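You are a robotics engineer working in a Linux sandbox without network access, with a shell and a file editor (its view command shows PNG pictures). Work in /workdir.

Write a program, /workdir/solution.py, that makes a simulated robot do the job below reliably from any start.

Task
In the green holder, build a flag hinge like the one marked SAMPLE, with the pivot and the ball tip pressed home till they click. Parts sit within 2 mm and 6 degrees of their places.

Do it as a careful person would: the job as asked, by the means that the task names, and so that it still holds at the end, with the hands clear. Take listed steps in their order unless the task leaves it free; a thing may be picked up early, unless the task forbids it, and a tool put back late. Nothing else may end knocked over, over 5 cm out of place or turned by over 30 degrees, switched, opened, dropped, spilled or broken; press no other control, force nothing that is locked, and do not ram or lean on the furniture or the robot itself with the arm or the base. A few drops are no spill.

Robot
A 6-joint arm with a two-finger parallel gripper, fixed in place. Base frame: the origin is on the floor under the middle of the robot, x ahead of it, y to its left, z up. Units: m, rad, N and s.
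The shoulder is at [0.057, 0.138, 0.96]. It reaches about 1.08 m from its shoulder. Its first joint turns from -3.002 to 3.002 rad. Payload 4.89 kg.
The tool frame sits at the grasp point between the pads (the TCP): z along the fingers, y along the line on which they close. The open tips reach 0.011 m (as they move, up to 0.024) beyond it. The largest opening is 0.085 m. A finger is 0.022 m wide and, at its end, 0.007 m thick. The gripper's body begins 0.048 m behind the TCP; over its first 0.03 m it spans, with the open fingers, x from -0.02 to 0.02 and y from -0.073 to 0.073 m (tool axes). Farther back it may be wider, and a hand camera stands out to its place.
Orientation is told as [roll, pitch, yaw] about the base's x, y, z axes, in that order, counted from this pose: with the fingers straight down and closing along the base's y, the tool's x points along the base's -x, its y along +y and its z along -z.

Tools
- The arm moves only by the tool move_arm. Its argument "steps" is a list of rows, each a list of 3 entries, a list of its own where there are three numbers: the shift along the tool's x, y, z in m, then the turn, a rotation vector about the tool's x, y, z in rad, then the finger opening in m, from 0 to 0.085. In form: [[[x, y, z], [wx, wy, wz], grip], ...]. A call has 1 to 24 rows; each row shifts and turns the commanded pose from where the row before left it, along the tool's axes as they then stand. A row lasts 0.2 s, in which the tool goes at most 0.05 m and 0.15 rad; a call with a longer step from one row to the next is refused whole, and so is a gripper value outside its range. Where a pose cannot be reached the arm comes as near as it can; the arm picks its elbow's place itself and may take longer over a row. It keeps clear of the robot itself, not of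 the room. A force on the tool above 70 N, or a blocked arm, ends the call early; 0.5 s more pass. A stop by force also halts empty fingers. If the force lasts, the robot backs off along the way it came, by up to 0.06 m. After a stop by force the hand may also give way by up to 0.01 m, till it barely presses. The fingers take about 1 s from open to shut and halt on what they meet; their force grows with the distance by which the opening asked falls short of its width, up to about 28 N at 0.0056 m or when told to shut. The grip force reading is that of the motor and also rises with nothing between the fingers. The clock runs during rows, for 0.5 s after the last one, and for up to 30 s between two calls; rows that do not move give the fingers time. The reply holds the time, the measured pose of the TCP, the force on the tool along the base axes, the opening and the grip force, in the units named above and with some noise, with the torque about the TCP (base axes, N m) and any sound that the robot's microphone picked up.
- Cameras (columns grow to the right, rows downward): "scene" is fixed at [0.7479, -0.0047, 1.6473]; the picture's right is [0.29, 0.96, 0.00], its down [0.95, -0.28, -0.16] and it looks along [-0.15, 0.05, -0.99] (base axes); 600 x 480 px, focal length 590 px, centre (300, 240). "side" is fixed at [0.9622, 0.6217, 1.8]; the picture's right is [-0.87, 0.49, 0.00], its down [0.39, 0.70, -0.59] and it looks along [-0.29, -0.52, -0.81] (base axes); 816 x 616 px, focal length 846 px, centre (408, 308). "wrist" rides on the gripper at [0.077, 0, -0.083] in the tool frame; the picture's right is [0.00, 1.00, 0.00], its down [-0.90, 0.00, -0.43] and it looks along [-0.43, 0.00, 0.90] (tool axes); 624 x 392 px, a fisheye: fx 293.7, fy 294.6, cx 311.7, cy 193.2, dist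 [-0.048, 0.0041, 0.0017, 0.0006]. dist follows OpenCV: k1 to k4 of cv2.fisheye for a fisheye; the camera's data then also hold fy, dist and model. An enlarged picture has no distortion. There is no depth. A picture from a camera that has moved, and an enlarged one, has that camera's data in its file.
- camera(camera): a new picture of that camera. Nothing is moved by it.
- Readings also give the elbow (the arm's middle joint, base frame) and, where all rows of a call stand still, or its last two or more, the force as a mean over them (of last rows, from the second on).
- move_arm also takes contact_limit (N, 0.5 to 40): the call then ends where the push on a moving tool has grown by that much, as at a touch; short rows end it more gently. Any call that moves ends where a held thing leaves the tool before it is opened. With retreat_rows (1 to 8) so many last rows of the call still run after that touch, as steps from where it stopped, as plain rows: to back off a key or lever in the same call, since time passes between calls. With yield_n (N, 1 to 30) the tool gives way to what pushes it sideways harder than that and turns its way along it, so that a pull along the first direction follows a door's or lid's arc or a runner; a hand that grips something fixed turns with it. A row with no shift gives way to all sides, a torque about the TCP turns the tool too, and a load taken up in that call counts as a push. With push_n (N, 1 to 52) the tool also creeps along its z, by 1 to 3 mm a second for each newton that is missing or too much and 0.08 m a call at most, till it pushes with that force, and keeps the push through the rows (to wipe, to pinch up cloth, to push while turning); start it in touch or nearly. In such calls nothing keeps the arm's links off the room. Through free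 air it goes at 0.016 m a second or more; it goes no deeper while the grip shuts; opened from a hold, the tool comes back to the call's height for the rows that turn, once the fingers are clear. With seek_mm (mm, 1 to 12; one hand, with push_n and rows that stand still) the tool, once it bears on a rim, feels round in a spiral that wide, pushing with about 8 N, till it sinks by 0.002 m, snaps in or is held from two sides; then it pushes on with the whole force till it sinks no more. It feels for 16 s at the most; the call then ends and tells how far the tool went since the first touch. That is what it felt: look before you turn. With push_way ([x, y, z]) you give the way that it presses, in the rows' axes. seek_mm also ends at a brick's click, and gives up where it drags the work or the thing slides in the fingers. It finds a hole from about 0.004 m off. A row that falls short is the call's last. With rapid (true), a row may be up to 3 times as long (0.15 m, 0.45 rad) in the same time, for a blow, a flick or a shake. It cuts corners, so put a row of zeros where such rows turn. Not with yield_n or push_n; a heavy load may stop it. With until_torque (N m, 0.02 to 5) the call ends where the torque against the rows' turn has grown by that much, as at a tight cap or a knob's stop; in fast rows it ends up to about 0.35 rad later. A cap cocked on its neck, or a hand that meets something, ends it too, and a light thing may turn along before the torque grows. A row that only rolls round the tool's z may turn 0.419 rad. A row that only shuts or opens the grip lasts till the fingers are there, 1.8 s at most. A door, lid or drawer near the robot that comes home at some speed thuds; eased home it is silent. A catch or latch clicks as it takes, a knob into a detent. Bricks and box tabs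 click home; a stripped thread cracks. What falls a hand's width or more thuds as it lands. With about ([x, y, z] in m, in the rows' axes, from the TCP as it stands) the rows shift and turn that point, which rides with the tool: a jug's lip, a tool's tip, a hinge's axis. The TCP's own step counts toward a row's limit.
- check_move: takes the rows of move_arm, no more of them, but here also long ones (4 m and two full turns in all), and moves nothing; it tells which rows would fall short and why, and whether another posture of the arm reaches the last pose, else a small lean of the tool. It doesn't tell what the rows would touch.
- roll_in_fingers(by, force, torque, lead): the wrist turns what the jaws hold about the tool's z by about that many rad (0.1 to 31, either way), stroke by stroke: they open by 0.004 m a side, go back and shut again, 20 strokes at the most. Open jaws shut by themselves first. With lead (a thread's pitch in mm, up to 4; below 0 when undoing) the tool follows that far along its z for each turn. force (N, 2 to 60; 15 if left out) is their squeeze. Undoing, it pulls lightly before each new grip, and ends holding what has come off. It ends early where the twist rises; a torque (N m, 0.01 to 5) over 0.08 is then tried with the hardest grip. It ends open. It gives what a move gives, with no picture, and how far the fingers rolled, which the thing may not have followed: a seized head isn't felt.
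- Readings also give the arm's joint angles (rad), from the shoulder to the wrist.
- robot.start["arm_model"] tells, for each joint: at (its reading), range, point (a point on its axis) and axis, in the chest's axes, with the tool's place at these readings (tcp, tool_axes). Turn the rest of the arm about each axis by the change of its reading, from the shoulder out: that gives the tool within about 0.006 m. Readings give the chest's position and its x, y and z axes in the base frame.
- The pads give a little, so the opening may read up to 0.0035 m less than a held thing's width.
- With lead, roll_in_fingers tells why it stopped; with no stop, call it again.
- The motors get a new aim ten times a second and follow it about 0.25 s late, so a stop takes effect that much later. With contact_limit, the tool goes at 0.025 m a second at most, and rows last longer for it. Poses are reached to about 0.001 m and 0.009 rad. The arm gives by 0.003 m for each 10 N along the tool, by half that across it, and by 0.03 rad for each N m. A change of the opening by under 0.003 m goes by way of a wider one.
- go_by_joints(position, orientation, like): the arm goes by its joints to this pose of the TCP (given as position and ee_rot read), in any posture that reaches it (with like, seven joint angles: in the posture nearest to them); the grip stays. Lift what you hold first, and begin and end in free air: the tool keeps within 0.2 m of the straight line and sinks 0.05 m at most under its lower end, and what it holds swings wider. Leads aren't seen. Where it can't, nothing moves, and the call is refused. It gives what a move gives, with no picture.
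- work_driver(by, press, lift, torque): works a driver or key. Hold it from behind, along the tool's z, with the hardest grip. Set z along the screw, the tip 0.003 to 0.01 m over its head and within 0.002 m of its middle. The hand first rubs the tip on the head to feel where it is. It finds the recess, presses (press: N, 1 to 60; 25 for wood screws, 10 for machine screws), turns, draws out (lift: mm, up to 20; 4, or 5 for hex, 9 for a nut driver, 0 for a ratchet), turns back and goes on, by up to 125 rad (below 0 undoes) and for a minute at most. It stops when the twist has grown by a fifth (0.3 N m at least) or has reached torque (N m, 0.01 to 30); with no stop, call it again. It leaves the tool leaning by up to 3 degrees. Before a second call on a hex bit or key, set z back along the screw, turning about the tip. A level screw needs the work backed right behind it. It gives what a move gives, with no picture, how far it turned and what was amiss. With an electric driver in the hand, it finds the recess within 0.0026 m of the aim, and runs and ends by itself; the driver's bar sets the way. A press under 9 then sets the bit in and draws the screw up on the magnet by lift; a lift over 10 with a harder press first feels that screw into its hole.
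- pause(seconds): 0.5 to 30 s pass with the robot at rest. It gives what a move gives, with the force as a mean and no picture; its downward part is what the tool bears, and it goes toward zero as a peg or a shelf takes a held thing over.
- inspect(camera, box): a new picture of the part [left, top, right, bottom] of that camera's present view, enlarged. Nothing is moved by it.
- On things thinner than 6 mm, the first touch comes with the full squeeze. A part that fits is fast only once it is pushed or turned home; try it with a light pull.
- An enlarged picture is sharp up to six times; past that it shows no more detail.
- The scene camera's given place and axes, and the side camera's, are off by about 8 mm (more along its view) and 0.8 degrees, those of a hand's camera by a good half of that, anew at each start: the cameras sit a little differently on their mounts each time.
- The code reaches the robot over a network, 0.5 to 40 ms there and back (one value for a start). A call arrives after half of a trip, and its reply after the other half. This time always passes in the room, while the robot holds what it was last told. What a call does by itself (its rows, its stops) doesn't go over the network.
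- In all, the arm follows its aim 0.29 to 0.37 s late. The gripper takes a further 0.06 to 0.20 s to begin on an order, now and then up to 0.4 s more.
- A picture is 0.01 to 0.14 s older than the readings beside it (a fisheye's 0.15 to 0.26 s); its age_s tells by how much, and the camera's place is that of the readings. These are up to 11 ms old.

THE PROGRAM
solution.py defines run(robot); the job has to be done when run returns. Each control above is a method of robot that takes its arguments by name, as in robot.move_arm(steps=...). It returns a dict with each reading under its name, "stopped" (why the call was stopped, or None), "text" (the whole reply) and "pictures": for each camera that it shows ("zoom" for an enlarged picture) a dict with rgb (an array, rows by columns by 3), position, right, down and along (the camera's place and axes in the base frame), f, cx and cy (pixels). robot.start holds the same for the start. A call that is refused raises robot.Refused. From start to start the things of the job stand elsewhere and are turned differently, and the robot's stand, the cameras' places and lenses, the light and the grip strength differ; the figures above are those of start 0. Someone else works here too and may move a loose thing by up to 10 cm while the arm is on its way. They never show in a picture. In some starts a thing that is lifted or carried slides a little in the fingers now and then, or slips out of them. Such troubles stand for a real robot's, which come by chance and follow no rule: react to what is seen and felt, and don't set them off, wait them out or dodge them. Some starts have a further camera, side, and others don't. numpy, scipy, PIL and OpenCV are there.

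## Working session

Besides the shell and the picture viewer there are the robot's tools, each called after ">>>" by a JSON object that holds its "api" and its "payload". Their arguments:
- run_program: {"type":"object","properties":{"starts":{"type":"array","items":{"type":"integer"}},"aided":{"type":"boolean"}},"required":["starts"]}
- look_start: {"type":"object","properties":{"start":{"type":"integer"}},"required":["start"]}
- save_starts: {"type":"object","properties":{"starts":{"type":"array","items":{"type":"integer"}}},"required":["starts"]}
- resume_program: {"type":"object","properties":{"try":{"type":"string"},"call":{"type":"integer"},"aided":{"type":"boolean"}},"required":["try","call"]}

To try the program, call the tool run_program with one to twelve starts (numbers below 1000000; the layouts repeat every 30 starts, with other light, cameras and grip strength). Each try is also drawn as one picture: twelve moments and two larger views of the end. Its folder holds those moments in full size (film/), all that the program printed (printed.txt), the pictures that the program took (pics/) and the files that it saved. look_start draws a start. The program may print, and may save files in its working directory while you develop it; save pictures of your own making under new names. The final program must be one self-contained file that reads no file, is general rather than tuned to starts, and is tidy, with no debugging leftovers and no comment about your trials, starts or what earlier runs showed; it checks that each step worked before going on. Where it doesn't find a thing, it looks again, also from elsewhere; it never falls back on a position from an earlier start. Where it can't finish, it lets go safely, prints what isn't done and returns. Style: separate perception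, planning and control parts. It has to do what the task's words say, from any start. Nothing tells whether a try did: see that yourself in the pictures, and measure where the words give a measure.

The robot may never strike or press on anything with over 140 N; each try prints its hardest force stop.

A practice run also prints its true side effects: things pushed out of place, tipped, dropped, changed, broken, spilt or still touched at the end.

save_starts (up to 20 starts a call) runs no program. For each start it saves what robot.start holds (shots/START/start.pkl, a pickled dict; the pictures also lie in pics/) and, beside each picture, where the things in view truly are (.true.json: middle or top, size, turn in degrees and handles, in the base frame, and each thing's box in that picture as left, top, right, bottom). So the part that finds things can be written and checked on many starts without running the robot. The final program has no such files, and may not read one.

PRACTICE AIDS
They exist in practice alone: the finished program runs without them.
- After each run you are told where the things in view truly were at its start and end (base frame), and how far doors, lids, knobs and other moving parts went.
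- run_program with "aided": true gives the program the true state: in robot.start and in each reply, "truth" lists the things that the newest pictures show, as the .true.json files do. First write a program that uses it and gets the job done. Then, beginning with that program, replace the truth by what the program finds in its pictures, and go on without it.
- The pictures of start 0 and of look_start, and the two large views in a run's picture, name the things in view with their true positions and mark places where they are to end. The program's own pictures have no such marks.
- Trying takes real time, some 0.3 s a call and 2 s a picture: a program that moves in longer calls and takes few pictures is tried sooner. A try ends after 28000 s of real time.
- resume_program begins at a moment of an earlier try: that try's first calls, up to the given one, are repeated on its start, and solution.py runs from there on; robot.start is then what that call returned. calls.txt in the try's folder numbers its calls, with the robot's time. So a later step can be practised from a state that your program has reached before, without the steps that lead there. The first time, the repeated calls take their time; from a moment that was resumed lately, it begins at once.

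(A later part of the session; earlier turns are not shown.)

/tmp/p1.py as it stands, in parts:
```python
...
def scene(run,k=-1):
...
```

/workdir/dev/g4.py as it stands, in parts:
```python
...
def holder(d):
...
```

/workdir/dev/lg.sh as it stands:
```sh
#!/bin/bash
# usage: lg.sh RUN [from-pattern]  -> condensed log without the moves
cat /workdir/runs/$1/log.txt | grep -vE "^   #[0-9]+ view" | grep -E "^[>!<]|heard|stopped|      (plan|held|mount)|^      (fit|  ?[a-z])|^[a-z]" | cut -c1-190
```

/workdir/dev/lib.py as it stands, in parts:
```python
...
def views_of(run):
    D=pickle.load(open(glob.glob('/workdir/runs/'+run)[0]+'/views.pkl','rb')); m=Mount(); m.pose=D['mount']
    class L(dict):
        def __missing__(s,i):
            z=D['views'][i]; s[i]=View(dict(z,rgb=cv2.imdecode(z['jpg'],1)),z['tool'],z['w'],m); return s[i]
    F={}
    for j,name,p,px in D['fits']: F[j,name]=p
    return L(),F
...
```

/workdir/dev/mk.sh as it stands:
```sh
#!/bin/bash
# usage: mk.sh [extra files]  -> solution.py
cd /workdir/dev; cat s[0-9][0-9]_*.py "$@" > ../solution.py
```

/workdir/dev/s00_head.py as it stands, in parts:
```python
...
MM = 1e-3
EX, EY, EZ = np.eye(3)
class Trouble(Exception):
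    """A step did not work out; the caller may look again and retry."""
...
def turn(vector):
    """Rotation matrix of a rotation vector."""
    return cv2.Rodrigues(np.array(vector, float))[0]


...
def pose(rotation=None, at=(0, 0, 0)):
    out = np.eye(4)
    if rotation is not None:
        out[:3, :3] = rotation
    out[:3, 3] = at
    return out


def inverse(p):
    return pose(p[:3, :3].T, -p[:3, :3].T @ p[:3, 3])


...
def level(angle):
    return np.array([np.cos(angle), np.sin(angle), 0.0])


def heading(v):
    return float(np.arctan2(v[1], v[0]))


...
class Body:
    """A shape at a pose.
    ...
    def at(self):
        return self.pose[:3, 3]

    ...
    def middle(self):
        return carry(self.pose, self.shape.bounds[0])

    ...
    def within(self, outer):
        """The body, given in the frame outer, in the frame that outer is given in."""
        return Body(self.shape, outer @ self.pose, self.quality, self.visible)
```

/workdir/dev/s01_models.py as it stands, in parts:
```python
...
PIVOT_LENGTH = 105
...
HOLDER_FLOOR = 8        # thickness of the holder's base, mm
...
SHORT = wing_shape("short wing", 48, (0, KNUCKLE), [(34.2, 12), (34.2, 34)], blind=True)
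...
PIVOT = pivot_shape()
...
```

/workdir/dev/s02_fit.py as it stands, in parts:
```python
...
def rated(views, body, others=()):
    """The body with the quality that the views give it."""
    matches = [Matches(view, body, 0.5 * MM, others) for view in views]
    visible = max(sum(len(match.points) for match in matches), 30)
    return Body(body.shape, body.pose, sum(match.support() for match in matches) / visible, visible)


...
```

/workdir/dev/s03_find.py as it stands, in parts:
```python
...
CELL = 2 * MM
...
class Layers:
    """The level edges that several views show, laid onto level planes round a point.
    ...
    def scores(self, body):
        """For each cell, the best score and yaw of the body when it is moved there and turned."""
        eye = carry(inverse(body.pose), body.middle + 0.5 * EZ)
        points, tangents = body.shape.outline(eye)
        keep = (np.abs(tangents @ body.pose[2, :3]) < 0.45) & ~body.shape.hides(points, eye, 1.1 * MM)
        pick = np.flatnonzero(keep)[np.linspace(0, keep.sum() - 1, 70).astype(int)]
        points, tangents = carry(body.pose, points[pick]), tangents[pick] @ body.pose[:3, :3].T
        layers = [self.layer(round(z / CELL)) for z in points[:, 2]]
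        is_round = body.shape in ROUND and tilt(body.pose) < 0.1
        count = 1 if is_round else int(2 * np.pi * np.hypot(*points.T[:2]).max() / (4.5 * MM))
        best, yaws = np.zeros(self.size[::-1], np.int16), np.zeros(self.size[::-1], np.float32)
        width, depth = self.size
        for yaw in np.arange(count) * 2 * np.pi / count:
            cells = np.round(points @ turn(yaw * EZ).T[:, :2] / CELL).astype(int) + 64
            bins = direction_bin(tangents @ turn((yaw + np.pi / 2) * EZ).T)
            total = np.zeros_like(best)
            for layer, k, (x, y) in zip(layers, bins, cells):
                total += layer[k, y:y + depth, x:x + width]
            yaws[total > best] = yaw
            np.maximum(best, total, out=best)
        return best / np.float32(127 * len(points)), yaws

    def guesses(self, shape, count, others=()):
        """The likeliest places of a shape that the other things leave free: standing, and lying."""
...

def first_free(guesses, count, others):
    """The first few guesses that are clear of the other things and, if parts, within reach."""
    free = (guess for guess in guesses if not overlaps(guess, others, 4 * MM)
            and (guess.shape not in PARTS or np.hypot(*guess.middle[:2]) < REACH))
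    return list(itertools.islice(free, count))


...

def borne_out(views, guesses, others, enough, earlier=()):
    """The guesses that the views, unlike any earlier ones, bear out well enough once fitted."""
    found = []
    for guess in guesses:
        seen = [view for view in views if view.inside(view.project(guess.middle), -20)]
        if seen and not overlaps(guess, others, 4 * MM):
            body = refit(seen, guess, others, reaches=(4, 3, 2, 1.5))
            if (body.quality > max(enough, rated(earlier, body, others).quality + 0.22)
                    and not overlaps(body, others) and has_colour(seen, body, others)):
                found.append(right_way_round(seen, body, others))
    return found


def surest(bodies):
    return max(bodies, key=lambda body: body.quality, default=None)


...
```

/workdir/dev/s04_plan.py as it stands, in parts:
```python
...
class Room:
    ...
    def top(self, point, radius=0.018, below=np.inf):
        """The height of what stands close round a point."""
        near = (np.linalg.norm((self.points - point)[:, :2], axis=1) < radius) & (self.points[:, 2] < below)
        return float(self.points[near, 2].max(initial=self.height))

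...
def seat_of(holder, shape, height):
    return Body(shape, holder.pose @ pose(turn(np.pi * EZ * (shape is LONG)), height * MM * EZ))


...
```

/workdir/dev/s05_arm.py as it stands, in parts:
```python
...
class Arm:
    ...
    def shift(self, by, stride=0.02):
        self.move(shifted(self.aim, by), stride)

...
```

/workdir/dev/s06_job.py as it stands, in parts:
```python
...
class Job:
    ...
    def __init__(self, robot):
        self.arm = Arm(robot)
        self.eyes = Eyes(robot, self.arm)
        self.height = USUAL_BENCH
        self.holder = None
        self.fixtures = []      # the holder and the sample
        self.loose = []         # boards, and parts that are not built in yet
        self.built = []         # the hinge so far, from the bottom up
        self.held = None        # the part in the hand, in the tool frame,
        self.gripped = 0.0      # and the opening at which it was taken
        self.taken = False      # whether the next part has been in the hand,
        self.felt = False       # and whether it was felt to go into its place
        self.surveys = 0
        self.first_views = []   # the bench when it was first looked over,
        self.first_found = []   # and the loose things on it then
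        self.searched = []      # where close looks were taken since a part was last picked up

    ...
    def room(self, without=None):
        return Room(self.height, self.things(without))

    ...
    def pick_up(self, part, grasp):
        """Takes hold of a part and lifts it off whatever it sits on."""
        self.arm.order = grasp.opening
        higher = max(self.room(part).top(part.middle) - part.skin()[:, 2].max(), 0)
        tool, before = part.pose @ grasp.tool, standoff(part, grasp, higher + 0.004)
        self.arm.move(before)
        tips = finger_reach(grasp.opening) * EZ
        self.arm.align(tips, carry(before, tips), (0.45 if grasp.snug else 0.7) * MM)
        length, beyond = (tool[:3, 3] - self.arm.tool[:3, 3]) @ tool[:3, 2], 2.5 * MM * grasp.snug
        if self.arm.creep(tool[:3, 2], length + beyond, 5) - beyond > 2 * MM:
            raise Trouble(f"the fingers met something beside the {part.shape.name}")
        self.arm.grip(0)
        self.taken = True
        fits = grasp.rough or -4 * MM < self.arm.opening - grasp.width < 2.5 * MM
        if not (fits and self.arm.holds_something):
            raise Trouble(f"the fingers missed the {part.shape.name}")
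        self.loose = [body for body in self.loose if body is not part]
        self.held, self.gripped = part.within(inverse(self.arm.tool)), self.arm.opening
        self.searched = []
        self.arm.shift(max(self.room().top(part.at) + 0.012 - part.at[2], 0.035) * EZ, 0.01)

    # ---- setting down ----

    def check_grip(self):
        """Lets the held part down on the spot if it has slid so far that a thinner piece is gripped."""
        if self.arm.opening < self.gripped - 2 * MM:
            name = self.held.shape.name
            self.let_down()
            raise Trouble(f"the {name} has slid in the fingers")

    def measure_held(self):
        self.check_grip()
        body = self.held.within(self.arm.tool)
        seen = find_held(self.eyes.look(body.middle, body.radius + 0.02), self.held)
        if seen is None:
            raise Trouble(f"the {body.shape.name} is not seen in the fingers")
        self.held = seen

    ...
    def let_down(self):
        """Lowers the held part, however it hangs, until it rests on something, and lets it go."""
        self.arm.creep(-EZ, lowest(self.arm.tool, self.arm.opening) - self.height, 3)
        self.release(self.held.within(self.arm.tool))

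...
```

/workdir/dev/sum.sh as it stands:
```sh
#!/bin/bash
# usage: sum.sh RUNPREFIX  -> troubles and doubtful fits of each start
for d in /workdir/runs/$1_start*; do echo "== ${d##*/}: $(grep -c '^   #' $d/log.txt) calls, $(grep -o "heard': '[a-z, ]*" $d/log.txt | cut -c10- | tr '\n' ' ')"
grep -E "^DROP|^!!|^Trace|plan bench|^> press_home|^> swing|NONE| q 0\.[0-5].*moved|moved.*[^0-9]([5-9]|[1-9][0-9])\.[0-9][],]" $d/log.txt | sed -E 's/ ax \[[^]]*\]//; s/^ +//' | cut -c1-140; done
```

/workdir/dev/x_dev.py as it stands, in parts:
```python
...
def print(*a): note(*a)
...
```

```bash
cd /workdir; dev/lg.sh 024_start66 | grep -vE "^       [a-z]|^<|^> (search|take_stock|take_bear|clear_hand|add_next)" | sed -n 45,110p | cut -c1-170; grep -n -B3 -A25 "approach pivot \[555" runs/024_start66/log.txt | cut -c1-200 | head -60; grep -n -B12 -A14 "find_held.*pivot.*moved \[.*-3[01]\.[0-9]\]" runs/023_start63/log.txt | cut -c1-200
```

```text
      plan goal cost 0.89 snug True tool z [-0.16, -0.56, -0.81] y [-0.98, 0.0, 0.2] 0.4s
> stand_off pivot [555.2, 118.7, 770.0] ax [0.001, 1.0, -0.001] yaw 179.9 q 0.54
> check_surroundings
!! the pivot is not where it was
> review
> look_closer pivot [565.4, 524.4, 764.4] ax [0.0, -1.0, 0.0] yaw 0.0 q 0.31
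> look_closer pivot [565.4, 510.4, 764.4] ax [0.0, -1.0, 0.0] yaw 0.0 q 0.30
> look_closer pivot [567.4, -77.6, 754.4] ax [0.0, -1.0, 0.0] yaw 0.0 q 0.45
> look_closer pivot [575.4, 54.4, 754.4] ax [0.0, -1.0, 0.0] yaw 0.0 q 0.41
> look_closer pivot [575.4, 96.4, 754.4] ax [0.0, -1.0, 0.0] yaw 0.0 q 0.41
> look_closer pivot [575.4, 8.4, 754.4] ax [0.0, -1.0, 0.0] yaw 0.0 q 0.39
> approach pivot [564.4, -37.4, 755.4] ax [0.001, 1.0, 0.002] yaw 180.0 q 0.47
      plan goal cost 1.45 snug True tool z [-0.0, -0.74, -0.67] y [-1.0, 0.0, -0.0] 0.4s
> stand_off pivot [564.4, -37.4, 755.4] ax [0.001, 1.0, 0.002] yaw 180.0 q 0.47
> check_surroundings
!! the pivot is not where it was
> review
> look_closer pivot [847.4, 543.9, 749.4] ax [0.0, 0.0, 1.0] yaw 0.0 q 0.17
> look_closer pivot [857.4, 159.9, 759.4] ax [0.0, 0.0, 1.0] yaw 0.0 q 0.17
> look_closer pivot [567.4, 572.4, 754.4] ax [0.0, -1.0, 0.0] yaw 0.0 q 0.57
> look_closer pivot [567.4, 184.4, 754.4] ax [0.0, -1.0, 0.0] yaw 0.0 q 0.47
> approach pivot [554.7, 84.6, 771.3] ax [0.003, 1.0, -0.006] yaw 179.8 q 0.50
      plan goal cost 0.89 snug True tool z [-0.29, -0.75, -0.6] y [-0.9, 0.01, 0.43] 0.5s
> stand_off pivot [554.7, 84.6, 771.3] ax [0.003, 1.0, -0.006] yaw 179.8 q 0.50
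> check_surroundings
!! the pivot is not where it was
> review
> look_closer pivot [791.4, 74.4, 754.4] ax [0.0, -1.0, 0.0] yaw 0.0 q 0.17
> look_closer pivot [831.7, -66.6, 754.4] ax [-0.043, 0.999, 0.0] yaw -177.5 q 0.16
> look_closer pivot [567.4, 600.4, 764.4] ax [0.0, -1.0, 0.0] yaw 0.0 q 0.58
> look_closer pivot [567.4, -43.6, 764.4] ax [0.0, -1.0, 0.0] yaw 0.0 q 0.44
> look_closer pivot [567.4, 570.4, 764.4] ax [0.0, -1.0, 0.0] yaw 0.0 q 0.58
> look_closer pivot [567.4, 600.4, 764.4] ax [0.0, -1.0, 0.0] yaw 0.0 q 0.58
!! the pivot was not found
> review
> look_closer pivot [945.1, -93.5, 754.4] ax [0.998, 0.065, 0.0] yaw 93.7 q 0.33
> look_closer pivot [1061.6, -82.5, 754.4] ax [-0.994, -0.107, 0.0] yaw -83.8 q 0.30
> look_closer pivot [567.4, 132.4, 764.4] ax [0.0, -1.0, 0.0] yaw 0.0 q 0.43
> look_closer pivot [567.4, -75.6, 754.4] ax [0.0, -1.0, 0.0] yaw 0.0 q 0.44
> look_closer pivot [567.4, 132.4, 764.4] ax [0.0, -1.0, 0.0] yaw 0.0 q 0.43
> approach pivot [565.2, 103.5, 757.6] ax [-0.006, -1.0, 0.02] yaw 179.8 q 0.54
      plan goal cost 0.89 snug True tool z [0.0, 0.55, -0.84] y [-1.0, 0.01, 0.0] 0.4s
> stand_off pivot [565.2, 103.5, 757.6] ax [-0.006, -1.0, 0.02] yaw 179.8 q 0.54
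> check_surroundings
!! the pivot is not where it was
> review
> look_closer pivot [836.0, 68.2, 754.4] ax [-0.086, -0.996, 0.0] yaw -4.9 q 0.15
> look_closer pivot [577.4, 360.4, 754.4] ax [0.0, -1.0, 0.0] yaw 0.0 q 0.15
> look_closer pivot [567.4, -45.6, 754.4] ax [0.0, -1.0, 0.0] yaw 0.0 q 0.43
> look_closer pivot [575.4, 52.4, 754.4] ax [0.0, -1.0, 0.0] yaw 0.0 q 0.42
> approach pivot [564.4, 11.5, 755.1] ax [-0.001, -1.0, 0.001] yaw 179.9 q 0.52
      plan goal cost 1.45 snug True tool z [0.0, 0.56, -0.83] y [-1.0, 0.0, -0.0] 0.3s
> stand_off pivot [564.4, 11.5, 755.1] ax [-0.001, -1.0, 0.001] yaw 179.9 q 0.52
> check_surroundings
!! the pivot is not where it was
> review
> look_closer pivot [827.4, 248.4, 764.4] ax [0.0, -1.0, 0.0] yaw 0.0 q 0.15
> look_closer pivot [957.4, 8.4, 764.4] ax [0.0, -1.0, 0.0] yaw 0.0 q 0.15
> look_closer pivot [567.4, 570.4, 754.4] ax [0.0, -1.0, 0.0] yaw 0.0 q 0.59
> look_closer pivot [565.4, 178.4, 764.4] ax [0.0, -1.0, 0.0] yaw 0.0 q 0.46
> approach pivot [557.5, 119.2, 779.8] ax [0.001, 1.0, 0.002] yaw -0.1 q 0.55
      plan goal cost 0.89 snug True tool z [0.36, -0.56, -0.74] y [-0.9, 0.0, -0.43] 0.4s
> stand_off pivot [557.5, 119.2, 779.8] ax [0.001, 1.0, 0.002] yaw -0.1 q 0.55
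> check_surroundings
!! the pivot is not where it was
> review
381-< take_stock 141s
382-< take_bearings 150s
383-> add_next
384:> approach pivot [555.2, 118.7, 770.0] ax [0.001, 1.0, -0.001] yaw 179.9 q 0.54
385-      plan goal cost 0.89 snug True tool z [-0.16, -0.56, -0.81] y [-0.98, 0.0, 0.2] 0.4s
386-> stand_off pivot [555.2, 118.7, 770.0] ax [0.001, 1.0, -0.001] yaw 179.9 q 0.54
387-   #208 t599.7 [14]  p[576.4, 258.6, 883.7] F[-0.07, -0.15, -0.36] w0.0347 g0.0  
388-   #209 view 70 rss 400
389-> check_surroundings
390-      find_again [70] NONE pivot [547.3, 117.5, 769.8] ax [0.024, 1.0, 0.005] yaw 178.6 q 0.02 moved [-7.9, -1.3, -0.2] 1deg
391-!! the pivot is not where it was
392-Mishap: the pivot is not where it was.
393-> take_bearings
394-> clear_hand
395-   #210 t603.1 [4]  p[576.4, 258.6, 883.8] F[-0.25, -0.09, -0.09] w0.0446 g0.0  
396-   #211 t604.7 [5]  p[575.7, 258.7, 919.5] F[-0.13, -0.26, 0.3] w0.0446 g0.0  
397-> review
398-   #212 t608.3 [14]  p[789.9, 15.3, 958.7] F[0.41, -0.15, 0.28] w0.0446 g0.0  
399-   #213 view 71 rss 400
400-   #214 t612.8 [18]  p[783.7, 54.0, 960.5] F[-0.17, -0.06, 0.09] w0.0446 g0.0  
401-   #215 view 72 rss 400
402-      find_over [71, 72] NONE pivot [811.6, 29.0, 767.4] ax [-0.338, -0.07, 0.938] yaw -90.0 q 0.27 moved [1.7, -5.7, -2.1] 20deg
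403-< review 8s
404-> take_stock
405-   #216 t624.1 [13]  p[676.0, 352.5, 1128.3] F[-0.21, 0.37, 0.46] w0.0446 g0.1  
406-   #217 view 73 rss 400
407-   #218 t626.6 [8]  p[731.0, 196.5, 1128.1] F[0.05, -0.4, 0.04] w0.0446 g0.0  
408-   #219 view 74 rss 400
409-   #220 t629.2 [8]  p[758.9, 35.3, 1131.9] F[0.05, -0.19, -0.18] w0.0446 g0.1  
```

```bash
cd /workdir/dev; python - <<'E'
s=open('s06_job.py').read()
s=s.replace('''    def measure_held(self):
        self.check_grip()
''','''    def measure_held(self):
''')
a=s.index("    def check_grip(self):"); b=s.index("    def measure_held(self):")
s=s[:a]+s[b:]
s=s.replace('''        self.held, self.gripped = part.within(inverse(self.arm.tool)), self.arm.opening
        self.searched = []
        self.arm.shift(max(self.room().top(part.at) + 0.012 - part.at[2], 0.035) * EZ, 0.01)
''','''        self.held, gripped = part.within(inverse(self.arm.tool)), self.arm.opening
        self.searched = []
        self.arm.shift(max(self.room().top(part.at) + 0.012 - part.at[2], 0.035) * EZ, 0.01)
        if self.arm.opening < gripped - 2 * MM and not grasp.rough:
            self.let_down()
            raise Trouble(f"the {part.shape.name} has slid in the fingers")
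''')
s=s.replace("        self.check_grip()\n","")
s=s.replace('''        self.held = None        # the part in the hand, in the tool frame,
        self.gripped = 0.0      # and the opening at which it was taken
''','''        self.held = None        # the part in the hand, in the tool frame
''')
open('s06_job.py','w').write(s)
s=open('s03_find.py').read()
s=s.replace('''            yaws[total > best] = yaw
''','''            if is_lying_pivot(body):    # a long straight edge looks like it too, but runs on
                x, y, _ = turn(yaw * EZ) @ body.pose[:3, 2] * PIVOT_LENGTH * MM / CELL
                total -= np.max([ndimage.shift(total, (k * y, k * x), order=0) for k in (-1, 1)], axis=0)
            yaws[total > best] = yaw
''')
s=s.replace('''def first_free(''','''def is_lying_pivot(body):
    return body.shape is PIVOT and abs(body.pose[2, 2]) < 0.3


def first_free(''')
s=s.replace('''def borne_out(views''','''def rival_quality(views, earlier, body, others):
    """How well the body fits where it should not: in earlier views and, if a rod, past its ends."""
    lengths = (-PIVOT_LENGTH, PIVOT_LENGTH) if is_lying_pivot(body) else ()
    past = [Body(PIVOT, body.pose @ pose(None, length * MM * EZ)) for length in lengths]
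    return surest([rated(earlier, body, others), *(rated(views, rod, others) for rod in past)]).quality


def borne_out(views''')
s=s.replace("max(enough, rated(earlier, body, others).quality + 0.22)","max(enough, rival_quality(seen, earlier, body, others) + 0.22)")
open('s03_find.py','w').write(s)
E
grep -n "check_grip\|gripped" s0*.py x_*.py | cut -c1-150; cat x_drop.py x_p.py x_slide.py; grep -l "pivot \[.*ax \[[^]]*, -\?0\.0[0-9]*\] .* q" /workdir/runs/0{1[6-9],2}*/log.txt; grep -n "^> search\|view [0-9]* rss\|^> take_stock\|^> look_closer" /workdir/runs/024_start66/log.txt | sed -E 's/^[0-9]+: +#[0-9]+ view ([0-9]+).*/\1/; s/^[0-9]+:> (......).*/\1/' | tr '\n' ' ' | cut -c1-900
```

```text
s06_job.py:284:        self.held, gripped = part.within(inverse(self.arm.tool)), self.arm.opening
s06_job.py:287:        if self.arm.opening < gripped - 2 * MM and not grasp.rough:
x_dev.py:69:for _n in [n for n in vars(Job) if n not in ("things", "room", "go", "overview", "missing", "find", "rise_to", "next_seat", "look_at", "pr
x_slide.py:15:_cg = Job.check_grip
x_slide.py:19:Job.check_grip = _cg2

# dev stress test: let parts fall on the way
_rng = np.random.default_rng(int(_time.time() * 1000) % 2**32)
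_DROP = {k: _rng.random() < p for k, p in enumerate(DROP_CHANCE)}
_go = Job.go
def _go2(s, tool):
    k = len(s.built)
    if s.held and _DROP.get(k) and gap(s.arm.aim, tool)[0] > 0.08:
        _DROP[k] = False
        rows = [p for leg in plan_way(s.room(), s.arm.aim, tool, s.arm.opening, s.held) for p in leg + leg[-1:]]
        cut = min(int(_rng.integers(2, max(3, len(rows) - 3))), 21)
        poses = [s.arm.aim, *rows[:cut + 3]]
        steps = [inverse(a) @ b for a, b in itertools.pairwise(poses)]
        r = [[q[:3, 3].tolist(), turn_vector(q[:3, :3]).tolist(), 0.0 if i < cut else s.arm.opening + 0.005] for i, q in enumerate(steps)]
        s.arm._read(s.arm.call("move_arm", steps=r)); s.arm._track_aim(poses[-1], True); s.arm.order = 0; s.held = None
        note("DROP", k, "row", cut, "of", len(rows), np.round(poses[cut][:3, 3], 3))
        raise Trouble("dropped for a test")
    return _go(s, tool)
Job.go = _go2
_tb = Job.take_bearings
def _tb2(s, attempt):
    tail = [l for l in _LOG if l.startswith("Mishap")][-2:]
    if len(tail) == 2 and tail[0] == tail[1] and "test" not in tail[0] and "fingers" not in tail[0] and "held" not in tail[0]:
        raise Trouble(tail[0][8:-1])
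    return _tb(s, attempt)
Job.take_bearings = _tb2
DROP_CHANCE = (0, 0.5, 0.7, 0.7, 0.3, 0, 0.5)

# dev test: the pivot slides to its thin end at the lift (first time) and on the way (second time)
_pu = Job.pick_up
_SL = [0]
def _pu2(s, part, grasp):
    _pu(s, part, grasp)
    if part.shape is PIVOT and _SL[0] < 2 and tilt(part.pose) < 0.1:
        _SL[0] += 1
        z = s.arm.tool[2, 3]; down = s.held.within(s.arm.tool).at[2] - part.at[2]
        s.arm.creep(-EZ, down, 4); s.arm.grip(0.016); s.arm.shift(0.031 * EZ, 0.01); s.arm.grip(0)
        s.arm.shift((z - s.arm.tool[2, 3] + (0.031 if _SL[0] == 2 else 0)) * EZ, 0.01)
        note("DROP slide", _SL[0], s.arm.opening)
        if _SL[0] == 2: s._skip = 1
Job.pick_up = _pu2
_cg = Job.check_grip
def _cg2(s):
    if getattr(s, "_skip", 0): s._skip = 0; return
    _cg(s)
Job.check_grip = _cg2
/workdir/runs/017_start6/log.txt
/workdir/runs/017_start7/log.txt
/workdir/runs/017_start8/log.txt
/workdir/runs/017_start9/log.txt
/workdir/runs/021_start37/log.txt
/workdir/runs/022_start38/log.txt
/workdir/runs/022_start48/log.txt
/workdir/runs/022_start57/log.txt
/workdir/runs/023_start63/log.txt
/workdir/runs/023_start65/log.txt
/workdir/runs/024_start66/log.txt
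0 1 2 3 4 5 6 7 take_s 8 9 10 11 12 search 13 14 15 16 17 18 19 20 21 22 23 take_s 24 25 26 27 28 search 29 30 31 32 33 take_s 34 35 36 37 38 search 39 40 look_c 41 42 43 look_c 44 45 46 47 48 49 50 51 search 52 53 look_c 54 55 56 look_c 57 58 59 60 61 62 63 64 search 65 66 look_c 67 68 69 70 71 72 take_s 73 74 75 76 77 search 78 79 look_c 80 81 82 look_c 83 84 85 86 87 88 89 90 search 91 92 look_c 93 94 95 look_c 96 97 98 99 100 101 102 103 search 104 105 look_c 106 107 108 look_c 109 110 111 112 113 114 take_s 115 116 117 118 119 search 120 121 look_c 122 123 124 look_c 125 126 127 128 129 130 131 132 search 133 134 look_c 135 136 137 look_c 138 139 140 141 142 143 take_s 144 145 146 147 148 search 149 150 look_c 151 152 153 look_c 154 155 156 157 158 159 160 161 search 162 163 look_c 164 165 166 look_c 167 168 169 170 171 172 173 174 search 175 176 look_c 177 178 179 look_c 180 181 18
```

```bash
cat > /tmp/r1.py <<'E'
import sys
exec(open('/tmp/p1.py').read().split("if __name__")[0])
def episodes(rn):
    """(survey views, first views, things listed after search)"""
    L=open(f'/workdir/runs/{rn}/log.txt').read().split('\n'); cur=[]; insurvey=False; out=[]; first=None; nblock=-1; inblock=False
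    for i,l in enumerate(L):
        if l.startswith('> take_stock'): cur=[]; insurvey=True
        elif l.startswith('> search'): insurvey=False; out.append([list(cur),None])
        elif re.match(r'^       ([a-z ]+) (\[.*?\]) ax',l):
            if not inblock: nblock+=1; out[-1][1]=nblock; insurvey=True
            inblock=True; continue
        elif l.startswith('> add_next'): insurvey=False
        m=re.match(r'^   #\d+ view (\d+)',l)
        if m and insurvey: cur.append(int(m[1]))
        inblock=False
    return out
def test(rn,eps):
    V,F=views_of(rn); E=episodes(rn); first=[V[i] for i in E[0][0]]
    for e in eps(E):
        vs,k=E[e]; B=scene(rn,k); holder=B[0]; piv=[b for b in B if b.shape is PIVOT]; others=[b for b in B if b.shape is not PIVOT]
        others.append(seat_of(holder,SHORT,0))
        views=[V[i] for i in vs]
        centre = holder.at - 0.06 * level(heading(holder.at)) - HOLDER_FLOOR * MM * EZ
        t=time.time(); layers = Layers(views, centre, np.abs(holder.pose[:2, :2]) @ [0.58, 0.3], first)
        G=layers.guesses(PIVOT,8,others)
        print(rn,e,vs,'was',[np.round(p.middle*1e3).tolist() for p in piv],round(time.time()-t))
        print('   ',[(*np.round(g.middle[:2]*1e3).astype(int).tolist(),round(float(g.quality),2)) for g in G if is_lying_pivot(g)][:5])
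        print('   ',[(*np.round(g.middle*1e3).astype(int).tolist(),round(float(g.quality),2)) for g in borne_out(views,G,others,0.5,first)],flush=True)
if sys.argv[1]=='a': test('024_start66',lambda E:[3,4,7,10])
else:
  for rn in ('021_start37','022_start38','022_start48','022_start57','023_start63','023_start65'):
    test(rn,lambda E:[e for e,(v,k) in enumerate(E) if k is not None and any(is_lying_pivot(b) for b in scene(rn,k))][:1])
E
cd /tmp; export OMP_NUM_THREADS=1; (timeout 500 python r1.py a > q_a.txt 2>&1 &); timeout 500 python r1.py b; cat q_a.txt
```

```text
021_start37 2 [32, 33, 34, 35, 36] was [[814.0, 133.0, 755.0]] 7
    [(814, 132, 0.45), (828, 312, 0.32), (818, 294, 0.3), (850, 378, 0.3), (878, 228, 0.3)]
    [(811, 133, 757, 0.66)]
022_start38 4 [77, 78, 79, 80, 81] was [[777.0, 143.0, 763.0]] 8
    [(776, 142, 0.44), (882, -30, 0.17), (748, 116, 0.16), (740, 130, 0.16), (738, 132, 0.16)]
    []
022_start48 1 [24, 25, 26, 27, 28] was [[844.0, 64.0, 762.0]] 8
    [(845, 63, 0.47), (629, 445, 0.26), (617, 447, 0.25), (625, -585, 0.17), (855, -369, 0.17)]
    [(844, 63, 767, 0.56)]
022_start57 1 [24, 25, 26, 27, 28] was [[821.0, 55.0, 755.0]] 8
    [(821, 54, 0.56), (627, 440, 0.27), (617, 438, 0.25), (627, 418, 0.22), (823, -188, 0.17)]
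    [(821, 54, 756, 0.74)]
023_start63 2 [24, 25, 26, 27, 28, 35, 36, 37, 38, 39] was [[568.0, -119.0, 747.0]] 9
    [(673, -43, 0.33), (571, -91, 0.32), (571, -105, 0.31), (747, 37, 0.31), (679, -21, 0.31)]
    []
023_start65 4 [64, 65, 66, 67, 68] was [[735.0, 53.0, 756.0]] 5
    [(735, 52, 0.48), (709, 34, 0.27), (867, -124, 0.23), (1015, -56, 0.15), (837, 32, 0.15)]
    [(735, 53, 758, 0.61)]
024_start66 3 [34, 35, 36, 37, 38, 47, 48, 49, 50, 51] was [] 8
    [(566, 512, 0.35), (570, 12, 0.32), (570, -16, 0.32), (570, -28, 0.31), (570, 112, 0.3)]
    []
024_start66 4 [34, 35, 36, 37, 38, 47, 48, 49, 50, 51, 60, 61, 62, 63, 64] was [[555.0, 171.0, 770.0]] 12
    [(566, 512, 0.4), (570, 12, 0.32), (570, -16, 0.32), (570, -28, 0.31), (570, 112, 0.3)]
    []
024_start66 7 [73, 74, 75, 76, 77, 86, 87, 88, 89, 90, 99, 100, 101, 102, 103] was [[564.0, 15.0, 756.0]] 12
    [(570, 12, 0.31), (570, 50, 0.31), (572, 514, 0.3), (570, 136, 0.3), (570, -16, 0.3)]
    []
024_start66 10 [144, 145, 146, 147, 148] was [] 8
    [(830, -4, 0.14), (790, 36, 0.14), (794, 28, 0.14), (822, 2, 0.14), (808, 4, 0.13)]
    []
```

```bash
cd /workdir/dev; ./mk.sh x_dev.py; python -m py_compile ../solution.py
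```

```text
(no output)
```

>>> {"api": "run_program", "payload": {"starts": [88,92,94,101,111]}}

```text
start 88: the program ran to its end; ended at 559 s after 262 calls; force stops 0; side effects: none; picture: runs/026_start88/film.png
truly, at the start (base frame, m): short hinge wing middle [0.695, -0.072, 0.773], turned -100.0 degrees; brass washer middle [0.812, 0.28, 0.771], turned -119.0 degrees; black ball race middle [0.79, 0.24, 0.774], turned -119.0 degrees; brass washer middle [0.768, 0.2, 0.771], turned -119.0 degrees; long hinge wing middle [0.901, -0.109, 0.772], turned -66.0 degrees; stepped pivot middle [0.85, 0.247, 0.812], turned -119.0 degrees; ball tip middle [0.833, 0.22, 0.775], turned -119.0 degrees; parts board middle [0.82, -0.105, 0.768], turned -90.0 degrees
truly, at the end (base frame, m): short hinge wing middle [0.86, 0.066, 0.781], turned -90.0 degrees; brass washer middle [0.86, 0.085, 0.816], turned -136.0 degrees; black ball race middle [0.86, 0.085, 0.811], turned -135.0 degrees; brass washer middle [0.86, 0.085, 0.805], turned -135.0 degrees; long hinge wing middle [0.86, 0.119, 0.84], turned 90.0 degrees; stepped pivot middle [0.86, 0.085, 0.823], turned -135.0 degrees; ball tip middle [0.86, 0.085, 0.88], turned 178.0 degrees; parts board middle [0.809, 0.229, 0.772], turned -119.0 degrees; parts board middle [0.82, -0.105, 0.768], turned -90.0 degrees; raking hook middle [1.24, 0.229, 0.937], turned -87.0 degrees
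truly, parts that move: press ram slides from 0 (shut) to 86 (open) mm: -0 at the start, -0 to -0 on the way, -0 at the end
The hinge is built.

start 92: the program ran to its end; ended at 509 s after 250 calls; force stops 0; side effects: none; picture: runs/026_start92/film.png
truly, at the start (base frame, m): short hinge wing middle [0.654, -0.136, 0.757], turned 91.0 degrees; brass washer middle [0.752, 0.095, 0.771], turned -126.0 degrees; black ball race middle [0.725, 0.058, 0.774], turned -126.0 degrees; brass washer middle [0.698, 0.02, 0.771], turned -126.0 degrees; long hinge wing middle [0.783, -0.31, 0.772], turned 45.0 degrees; stepped pivot middle [0.785, 0.057, 0.812], turned -126.0 degrees; ball tip middle [0.747, 0.004, 0.775], turned -126.0 degrees
truly, at the end (base frame, m): short hinge wing middle [0.86, -0.034, 0.781], turned -90.0 degrees; brass washer middle [0.86, -0.015, 0.805], turned -131.0 degrees; black ball race middle [0.86, -0.015, 0.811], turned -120.0 degrees; brass washer middle [0.86, -0.015, 0.816], turned -120.0 degrees; long hinge wing middle [0.86, 0.019, 0.84], turned 90.0 degrees; stepped pivot middle [0.86, -0.015, 0.823], turned -135.0 degrees; ball tip middle [0.86, -0.015, 0.88], turned -132.0 degrees; parts board middle [0.742, 0.045, 0.772], turned -126.0 degrees; parts board middle [0.736, -0.165, 0.768], turned -114.0 degrees; raking hook middle [1.24, 0.129, 0.937], turned -87.0 degrees
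truly, parts that move: press ram slides from 0 (shut) to 86 (open) mm: -0 at the start, -0 to -0 on the way, -0 at the end; hinge's free leaf turns from 178 (shut) to 0 (open) degrees: -0 at the start, -0 to -0 on the way, -0 at the end
The hinge is built.

start 94: the program ran to its end; ended at 524 s after 252 calls; force stops 0; side effects: none; picture: runs/026_start94/film.png
truly, at the start (base frame, m): short hinge wing middle [0.638, -0.283, 0.757], turned 84.0 degrees; brass washer middle [0.78, 0.153, 0.771], turned -53.0 degrees; black ball race middle [0.808, 0.116, 0.774], turned -53.0 degrees; brass washer middle [0.835, 0.08, 0.771], turned -53.0 degrees; long hinge wing middle [0.839, -0.279, 0.772], turned 82.0 degrees; stepped pivot middle [0.826, 0.174, 0.812], turned -53.0 degrees; ball tip middle [0.865, 0.122, 0.775], turned -53.0 degrees; parts board middle [0.715, -0.259, 0.768], turned -90.0 degrees
truly, at the end (base frame, m): short hinge wing middle [0.81, -0.084, 0.781], turned -90.0 degrees; brass washer middle [0.81, -0.065, 0.816], turned -76.0 degrees; black ball race middle [0.81, -0.065, 0.811], turned -64.0 degrees; brass washer middle [0.81, -0.065, 0.805], turned -60.0 degrees; long hinge wing middle [0.811, -0.031, 0.84], turned 89.0 degrees; stepped pivot middle [0.81, -0.065, 0.823], turned -75.0 degrees; ball tip middle [0.81, -0.065, 0.88], turned -71.0 degrees; parts board middle [0.825, 0.13, 0.772], turned -53.0 degrees; parts board middle [0.715, -0.259, 0.768], turned -90.0 degrees; raking hook middle [1.19, 0.079, 0.937], turned -87.0 degrees
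truly, parts that move: press ram slides from 0 (shut) to 86 (open) mm: -0 at the start, -0 to -0 on the way, -0 at the end
The hinge is built.

start 101: the program ran to its end; ended at 519 s after 256 calls; force stops 0; side effects: none; picture: runs/026_start101/film.png
truly, at the start (base frame, m): short hinge wing middle [0.708, -0.184, 0.773], turned -18.0 degrees; brass washer middle [0.755, 0.162, 0.771], turned -99.0 degrees; black ball race middle [0.748, 0.117, 0.774], turned -99.0 degrees; brass washer middle [0.741, 0.072, 0.771], turned -99.0 degrees; long hinge wing middle [0.794, -0.103, 0.756], turned 103.0 degrees; stepped pivot middle [0.802, 0.144, 0.812], turned -99.0 degrees; ball tip middle [0.781, 0.117, 0.775], turned -96.0 degrees; parts board middle [0.769, 0.114, 0.772], turned -99.0 degrees
truly, at the end (base frame, m): short hinge wing middle [0.86, -0.084, 0.781], turned -90.0 degrees; brass washer middle [0.86, -0.065, 0.805], turned -113.0 degrees; black ball race middle [0.86, -0.065, 0.811], turned -74.0 degrees; brass washer middle [0.86, -0.065, 0.816], turned -104.0 degrees; long hinge wing middle [0.86, -0.031, 0.84], turned 89.0 degrees; stepped pivot middle [0.86, -0.065, 0.823], turned -120.0 degrees; ball tip middle [0.86, -0.065, 0.88], turned -118.0 degrees; parts board middle [0.77, 0.113, 0.772], turned -99.0 degrees; parts board middle [0.82, -0.255, 0.768], turned -90.0 degrees; raking hook middle [1.24, 0.079, 0.937], turned -87.0 degrees
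The hinge is built.

start 111: the program ran to its end; ended at 764 s after 337 calls; force stops 0; side effects: none; picture: runs/026_start111/film.png
truly, at the start (base frame, m): short hinge wing middle [0.817, -0.028, 0.763], turned -175.0 degrees; brass washer middle [0.854, 0.297, 0.771], turned -66.0 degrees; black ball race middle [0.873, 0.255, 0.774], turned -66.0 degrees; brass washer middle [0.892, 0.213, 0.771], turned -66.0 degrees; long hinge wing middle [0.715, 0.019, 0.772], turned 36.0 degrees; stepped pivot middle [0.903, 0.307, 0.812], turned -66.0 degrees; ball tip middle [0.93, 0.248, 0.775], turned -66.0 degrees
truly, at the end (base frame, m): short hinge wing middle [0.86, 0.066, 0.781], turned -90.0 degrees; brass washer middle [0.86, 0.085, 0.816], turned -74.0 degrees; black ball race middle [0.86, 0.085, 0.811], turned -74.0 degrees; brass washer middle [0.86, 0.085, 0.805], turned -90.0 degrees; long hinge wing middle [0.86, 0.119, 0.84], turned 90.0 degrees; stepped pivot middle [0.86, 0.085, 0.823], turned -77.0 degrees; ball tip middle [0.86, 0.085, 0.88], turned -80.0 degrees; parts board middle [0.893, 0.264, 0.772], turned -66.0 degrees; parts board middle [0.82, -0.105, 0.768], turned -90.0 degrees; raking hook middle [1.24, 0.229, 0.937], turned -87.0 degrees
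truly, parts that move: press ram slides from 0 (shut) to 86 (open) mm: -0 at the start, -0 to -0 on the way, -0 at the end
The hinge is built.
```

```bash
cd /workdir; dev/sum.sh 026; dev/lg.sh 026_start111 | grep -vE "^       [a-z]|^<" | sed -n 1,60p | cut -c1-150
```

```text
== 026_start101: 256 calls, snap snap 
plan bench cost 3.20 snug True tool z [-0.3, 0.27, -0.92] y [0.23, -0.91, -0.34] 3.0s
plan bench cost 3.20 snug True tool z [-0.31, 0.22, -0.93] y [0.22, -0.93, -0.3] 2.8s
== 026_start111: 337 calls, snap thud snap 
plan bench cost 2.67 snug True tool z [-0.27, 0.18, -0.95] y [-0.96, 0.04, 0.28] 6.9s
plan bench cost 2.67 snug True tool z [-0.27, 0.17, -0.95] y [-0.96, 0.03, 0.28] 6.9s
!! the arm was stopped on its way: stopped in row 11: the held thing left the tool; the commanded pose is now the measured one
find_over [52, 53] NONE long wing [855.8, 82.6, 818.4] yaw 91.1 q 0.17 moved [-4.3, -2.2, 0.5] 19deg
plan bench cost 3.20 snug True tool z [-0.03, 0.37, -0.93] y [-0.54, -0.79, -0.3] 6.3s
plan bench cost 3.20 snug True tool z [-0.03, 0.38, -0.93] y [-0.55, -0.78, -0.3] 3.7s
!! the arm was stopped on its way: stopped in row 7: the held thing left the tool; the commanded pose is now the measured one
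find_over [62, 63] NONE long wing [855.8, 91.1, 823.3] yaw 91.5 q 0.17 moved [-4.2, 6.3, 5.4] 22deg
plan bench cost 2.29 snug True tool z [0.53, -0.04, -0.85] y [0.73, 0.52, 0.43] 3.1s
plan bench cost 3.20 snug True tool z [0.47, -0.2, -0.86] y [0.77, 0.56, 0.3] 3.4s
== 026_start88: 262 calls, snap thud snap 
!! the arm was stopped on its way: stopped in row 11: the held thing left the tool; the commanded pose is now the measured one
find_over [52, 53] NONE ball tip [859.9, 84.8, 853.8] yaw -94.5 q 0.44 moved [-0.2, -0.2, -11.5] 5deg
== 026_start92: 250 calls, snap snap 
plan bench cost 1.78 snug True tool z [0.34, 0.37, -0.86] y [-0.01, 0.92, 0.39] 6.4s
plan bench cost 2.67 snug True tool z [0.44, 0.27, -0.86] y [-0.01, 0.96, 0.3] 5.0s
== 026_start94: 252 calls, snap snap 
plan bench cost 2.29 snug True tool z [0.48, 0.27, -0.83] y [0.08, 0.94, 0.34] 5.1s
plan bench cost 2.67 snug True tool z [0.37, 0.24, -0.9] y [0.1, 0.95, 0.3] 3.7s
find_again [35]  washer [780.2, 156.9, 765.0] yaw -55.3 q 0.79 moved [-0.7, 3.4, -5.0] 5deg
> take_bearings
> clear_hand
> find_holder
> calibrate holder [856.0, 83.4, 761.6] ax [-0.003, 0.001, 1.0] yaw -89.7 q 0.67
      mount [1.6  5.81 3.93] [ 0.42 -0.04  0.14] holder [860.1, 84.7, 757.9] ax [-0.001, 0.001, 1.0] yaw -89.9 q 0.75
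> take_stock
> search
> add_next
> approach short wing [834.9, -3.9, 760.7] ax [0.042, -0.963, 0.267] yaw -175.0 q 0.78
      plan bench cost 2.67 snug True tool z [-0.27, 0.18, -0.95] y [-0.96, 0.04, 0.28] 6.9s
> stand_off short wing [834.9, -3.9, 760.7] ax [0.042, -0.963, 0.267] yaw -175.0 q 0.78
> check_surroundings
      plan bench cost 2.67 snug True tool z [-0.27, 0.17, -0.95] y [-0.96, 0.03, 0.28] 6.9s
> stand_off short wing [834.4, -3.5, 758.4] ax [0.047, -0.961, 0.271] yaw -174.9 q 0.78
> pick_up short wing [834.7, -3.8, 759.0] ax [0.047, -0.961, 0.271] yaw -174.9 q 0.78
> set_down
> line_up
> measure_held
> measure_held
> release short wing [710.4, 148.0, 749.9] ax [0.0, 0.0, 1.0] yaw 60.0 q 0.00
> add_next
> approach short wing [710.4, 148.0, 749.9] ax [0.0, 0.0, 1.0] yaw 60.0 q 0.00
      plan goal cost 0.00 snug False tool z [0.0, 0.0, -1.0] y [-0.87, 0.5, 0.0] 0.5s
> stand_off short wing [710.4, 148.0, 749.9] ax [0.0, 0.0, 1.0] yaw 60.0 q 0.00
> check_surroundings
> stand_off short wing [711.0, 148.4, 749.5] ax [0.001, -0.0, 1.0] yaw 60.3 q 0.00
> pick_up short wing [711.0, 148.4, 750.0] ax [-0.001, -0.002, 1.0] yaw 60.3 q 0.00
> set_down
> line_up
> measure_held
> release short wing [860.1, 84.7, 757.9] ax [-0.001, 0.001, 1.0] yaw -89.9 q 0.00
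> review
> count_in short wing [860.1, 84.7, 757.9] ax [-0.001, 0.001, 1.0] yaw -89.9 q 0.00
> add_next
> approach pivot [903.5, 307.1, 761.3] ax [-0.009, -0.003, 1.0] yaw -65.7 q 0.73
      plan goal cost 0.00 snug False tool z [0.01, 0.0, -1.0] y [-0.81, 0.58, -0.01] 0.6s
> stand_off pivot [903.5, 307.1, 761.3] ax [-0.009, -0.003, 1.0] yaw -65.7 q 0.73
> check_surroundings
> stand_off pivot [904.2, 307.7, 759.8] ax [-0.005, -0.005, 1.0] yaw -65.7 q 0.73
> pick_up pivot [903.9, 307.3, 759.5] ax [-0.001, -0.0, 1.0] yaw -65.7 q 0.73
> set_down
> line_up
> measure_held
> press
   #104 t248.0 [6] push_n=8 p[859.6, 84.7, 859.6] F[0.07, 1.13, 6.02] w0.01 g25.1  {'heard': 'snap'}
> release pivot [860.1, 84.7, 769.9] ax [-0.001, 0.001, 1.0] yaw -74.9 q 0.00
> review
> count_in pivot [860.1, 84.7, 769.9] ax [-0.001, 0.001, 1.0] yaw -89.9 q 0.00
> add_next
> approach washer [891.5, 212.9, 771.0] ax [-0.001, -0.001, 1.0] yaw -52.7 q 0.84
      plan goal cost 0.00 snug False tool z [0.0, 0.0, -1.0] y [0.61, 0.79, 0.0] 2.2s
> stand_off washer [891.5, 212.9, 771.0] ax [-0.001, -0.001, 1.0] yaw -52.7 q 0.84
> check_surroundings
> stand_off washer [891.7, 212.4, 768.9] ax [0.001, -0.001, 1.0] yaw -52.7 q 0.84
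> pick_up washer [891.5, 212.8, 770.2] ax [0.003, -0.003, 1.0] yaw -50.2 q 0.84
> set_down
> line_up
> measure_held
> measure_held
> release washer [860.0, 84.8, 803.9] ax [-0.001, 0.001, 1.0] yaw -74.9 q 0.00
```

```bash
cd /workdir; grep -n -B22 -A3 "^!! the arm" runs/026_start111/log.txt | grep -v "view [0-9]* rss" | cut -c1-210; dev/lg.sh 026_start111 | grep -E "^> (approach|pick_up|release) long"
```

```text
361-   #193 t411.3 [8]  p[693.8, 3.5, 902.5] F[-0.51, -0.26, -0.17] w0.0526 g0.1  
363-> check_surroundings
364-      find_again [49]  long wing [687.2, -1.3, 750.6] ax [0.046, 0.033, 0.998] yaw 36.0 q 0.93 moved [0.1, 0.1, -1.1] 0deg
366-      find_again [50]  long wing [687.1, -1.3, 750.3] ax [0.048, 0.033, 0.998] yaw 36.0 q 0.97 moved [0.0, 0.1, -1.4] 0deg
367-> stand_off long wing [687.1, -1.3, 750.3] ax [0.048, 0.033, 0.998] yaw 36.0 q 0.80
368-   #196 t416.6 [5]  p[691.3, 0.3, 832.3] F[0.49, -0.4, -0.31] w0.0526 g0.1  
370-      find_again [50, 51]  long wing [687.2, -1.4, 750.6] ax [0.047, 0.033, 0.998] yaw 36.0 q 0.95 moved [0.0, -0.1, 0.2] 0deg
371-< approach 7s
372-> pick_up long wing [687.2, -1.4, 750.6] ax [0.047, 0.033, 0.998] yaw 36.0 q 0.80
373-   #198 t421.4 [4]  p[690.9, 1.4, 825.1] F[0.3, -0.01, -0.08] w0.0323 g0.1  
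374-   #199 t424.5 [12] push_n=5 p[689.9, 0.8, 801.3] F[-0.03, 0.03, 0.18] w0.0323 g0.0  
375-   #200 t425.6 [2] push_n=5 p[690.1, 0.8, 797.7] F[0.08, -0.03, 0.06] w0.0323 g0.0  
376-   #201 t426.6 [2] push_n=2.5 p[689.8, 0.9, 795.4] F[0.1, -0.1, -0.2] w0.0323 g0.1  
377-   #202 t427.7 [2] push_n=2.5 p[689.0, 0.6, 793.4] F[-0.04, -0.24, 0.17] w0.0323 g0.1  
378-   #203 t429.6 [4]  p[689.0, 0.6, 793.5] F[-0.12, 0.1, 0.32] w0.02 g24.7  
379-   #204 t431.7 [7]  p[688.6, 0.3, 828.5] F[-0.25, -0.25, -1.45] w0.02 g25.0  
380-> set_down
381-> line_up
382-   #205 t434.7 [17]  p[802.9, 57.0, 891.0] F[0.5, 0.1, 0.6] w0.0 g17.9 stopped in row 11: the held thing left the tool; the commanded pose is now the measured one {'stopped in row 11': 'the held thing left 
383:!! the arm was stopped on its way: stopped in row 11: the held thing left the tool; the commanded pose is now the measured one
384-Mishap: the arm was stopped on its way: stopped in row 11: the held thing left the tool; the commanded pose is now the measured one.
385-> take_bearings
386-> clear_hand
--
429-> check_surroundings
430-      find_again [59]  long wing [711.8, 43.4, 759.5] ax [0.816, -0.578, -0.001] yaw 54.7 q 0.96 moved [-0.3, 0.7, -0.7] 1deg
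432-      find_again [60]  long wing [711.8, 43.5, 759.3] ax [0.816, -0.578, 0.002] yaw 54.7 q 0.96 moved [-0.2, 0.8, -0.8] 1deg
433-      plan bench cost 3.20 snug True tool z [-0.03, 0.38, -0.93] y [-0.55, -0.78, -0.3] 3.7s
434-> stand_off long wing [711.8, 43.5, 759.3] ax [0.816, -0.578, 0.002] yaw 54.7 q 0.86
435-   #226 t515.8 [5]  p[737.3, 4.4, 811.1] F[0.52, 0.02, -0.36] w0.0448 g0.0  
437-      find_again [60, 61]  long wing [711.7, 43.3, 759.7] ax [0.816, -0.578, 0.002] yaw 54.7 q 0.92 moved [-0.1, -0.2, 0.3] 0deg
438-< approach 17s
439-> pick_up long wing [711.7, 43.3, 759.7] ax [0.816, -0.578, 0.002] yaw 54.7 q 0.86
440-   #228 t520.7 [4]  p[738.1, 8.2, 803.5] F[0.13, 0.14, -0.04] w0.0247 g0.0  
441-   #229 t523.4 [10] push_n=5 p[736.9, 16.1, 784.8] F[0.0, 0.03, 0.02] w0.0247 g0.0  
442-   #230 t524.5 [2] push_n=2.5 p[736.7, 16.8, 782.6] F[-0.06, -0.04, -0.15] w0.0247 g0.0  
443-   #231 t525.6 [2] push_n=2.5 p[736.3, 17.8, 781.2] F[-0.03, -0.01, 0.03] w0.0247 g0.1  
444-   #232 t526.6 [2] push_n=2.5 p[737.2, 17.7, 780.7] F[-0.69, -0.42, 2.19] w0.0254 g0.7  
445-   #233 t528.5 [4]  p[737.7, 17.3, 782.1] F[0.26, -0.32, 6.66] w0.0195 g25.0  
446-   #234 t530.6 [7]  p[736.7, 18.2, 813.8] F[-0.07, 0.06, -1.4] w0.0195 g24.5  
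447-> set_down
448-> line_up
449-   #235 t533.4 [24]  p[734.4, 25.8, 844.9] F[0.1, -0.4, -0.4] w0.0 g19.6 stopped in row 7: the held thing left the tool; the commanded pose is now the measured one {'heard': 'thud', 'stopped in row 7': 'the
450:!! the arm was stopped on its way: stopped in row 7: the held thing left the tool; the commanded pose is now the measured one
451-Mishap: the arm was stopped on its way: stopped in row 7: the held thing left the tool; the commanded pose is now the measured one.
452-> take_bearings
453-> clear_hand
> approach long wing [687.1, -1.4, 751.8] ax [0.045, 0.031, 0.998] yaw 36.1 q 0.80
> pick_up long wing [687.2, -1.4, 750.6] ax [0.047, 0.033, 0.998] yaw 36.0 q 0.80
> approach long wing [712.0, 42.8, 760.1] ax [0.819, -0.574, 0.017] yaw 54.9 q 0.86
> pick_up long wing [711.7, 43.3, 759.7] ax [0.816, -0.578, 0.002] yaw 54.7 q 0.86
> approach long wing [758.4, 1.1, 761.2] ax [-0.581, 0.814, 0.009] yaw 35.6 q 0.84
> pick_up long wing [759.0, 0.7, 759.7] ax [-0.584, 0.811, -0.004] yaw 35.7 q 0.84
> release long wing [696.1, 20.4, 749.9] ax [0.0, 0.0, 1.0] yaw 45.0 q 0.00
> approach long wing [696.1, 20.4, 749.9] ax [0.0, 0.0, 1.0] yaw 45.0 q 0.00
> pick_up long wing [695.7, 20.3, 750.5] ax [0.041, 0.04, 0.998] yaw 44.8 q 0.00
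> release long wing [860.0, 84.8, 817.9] ax [-0.001, 0.001, 1.0] yaw 90.1 q 0.00
```

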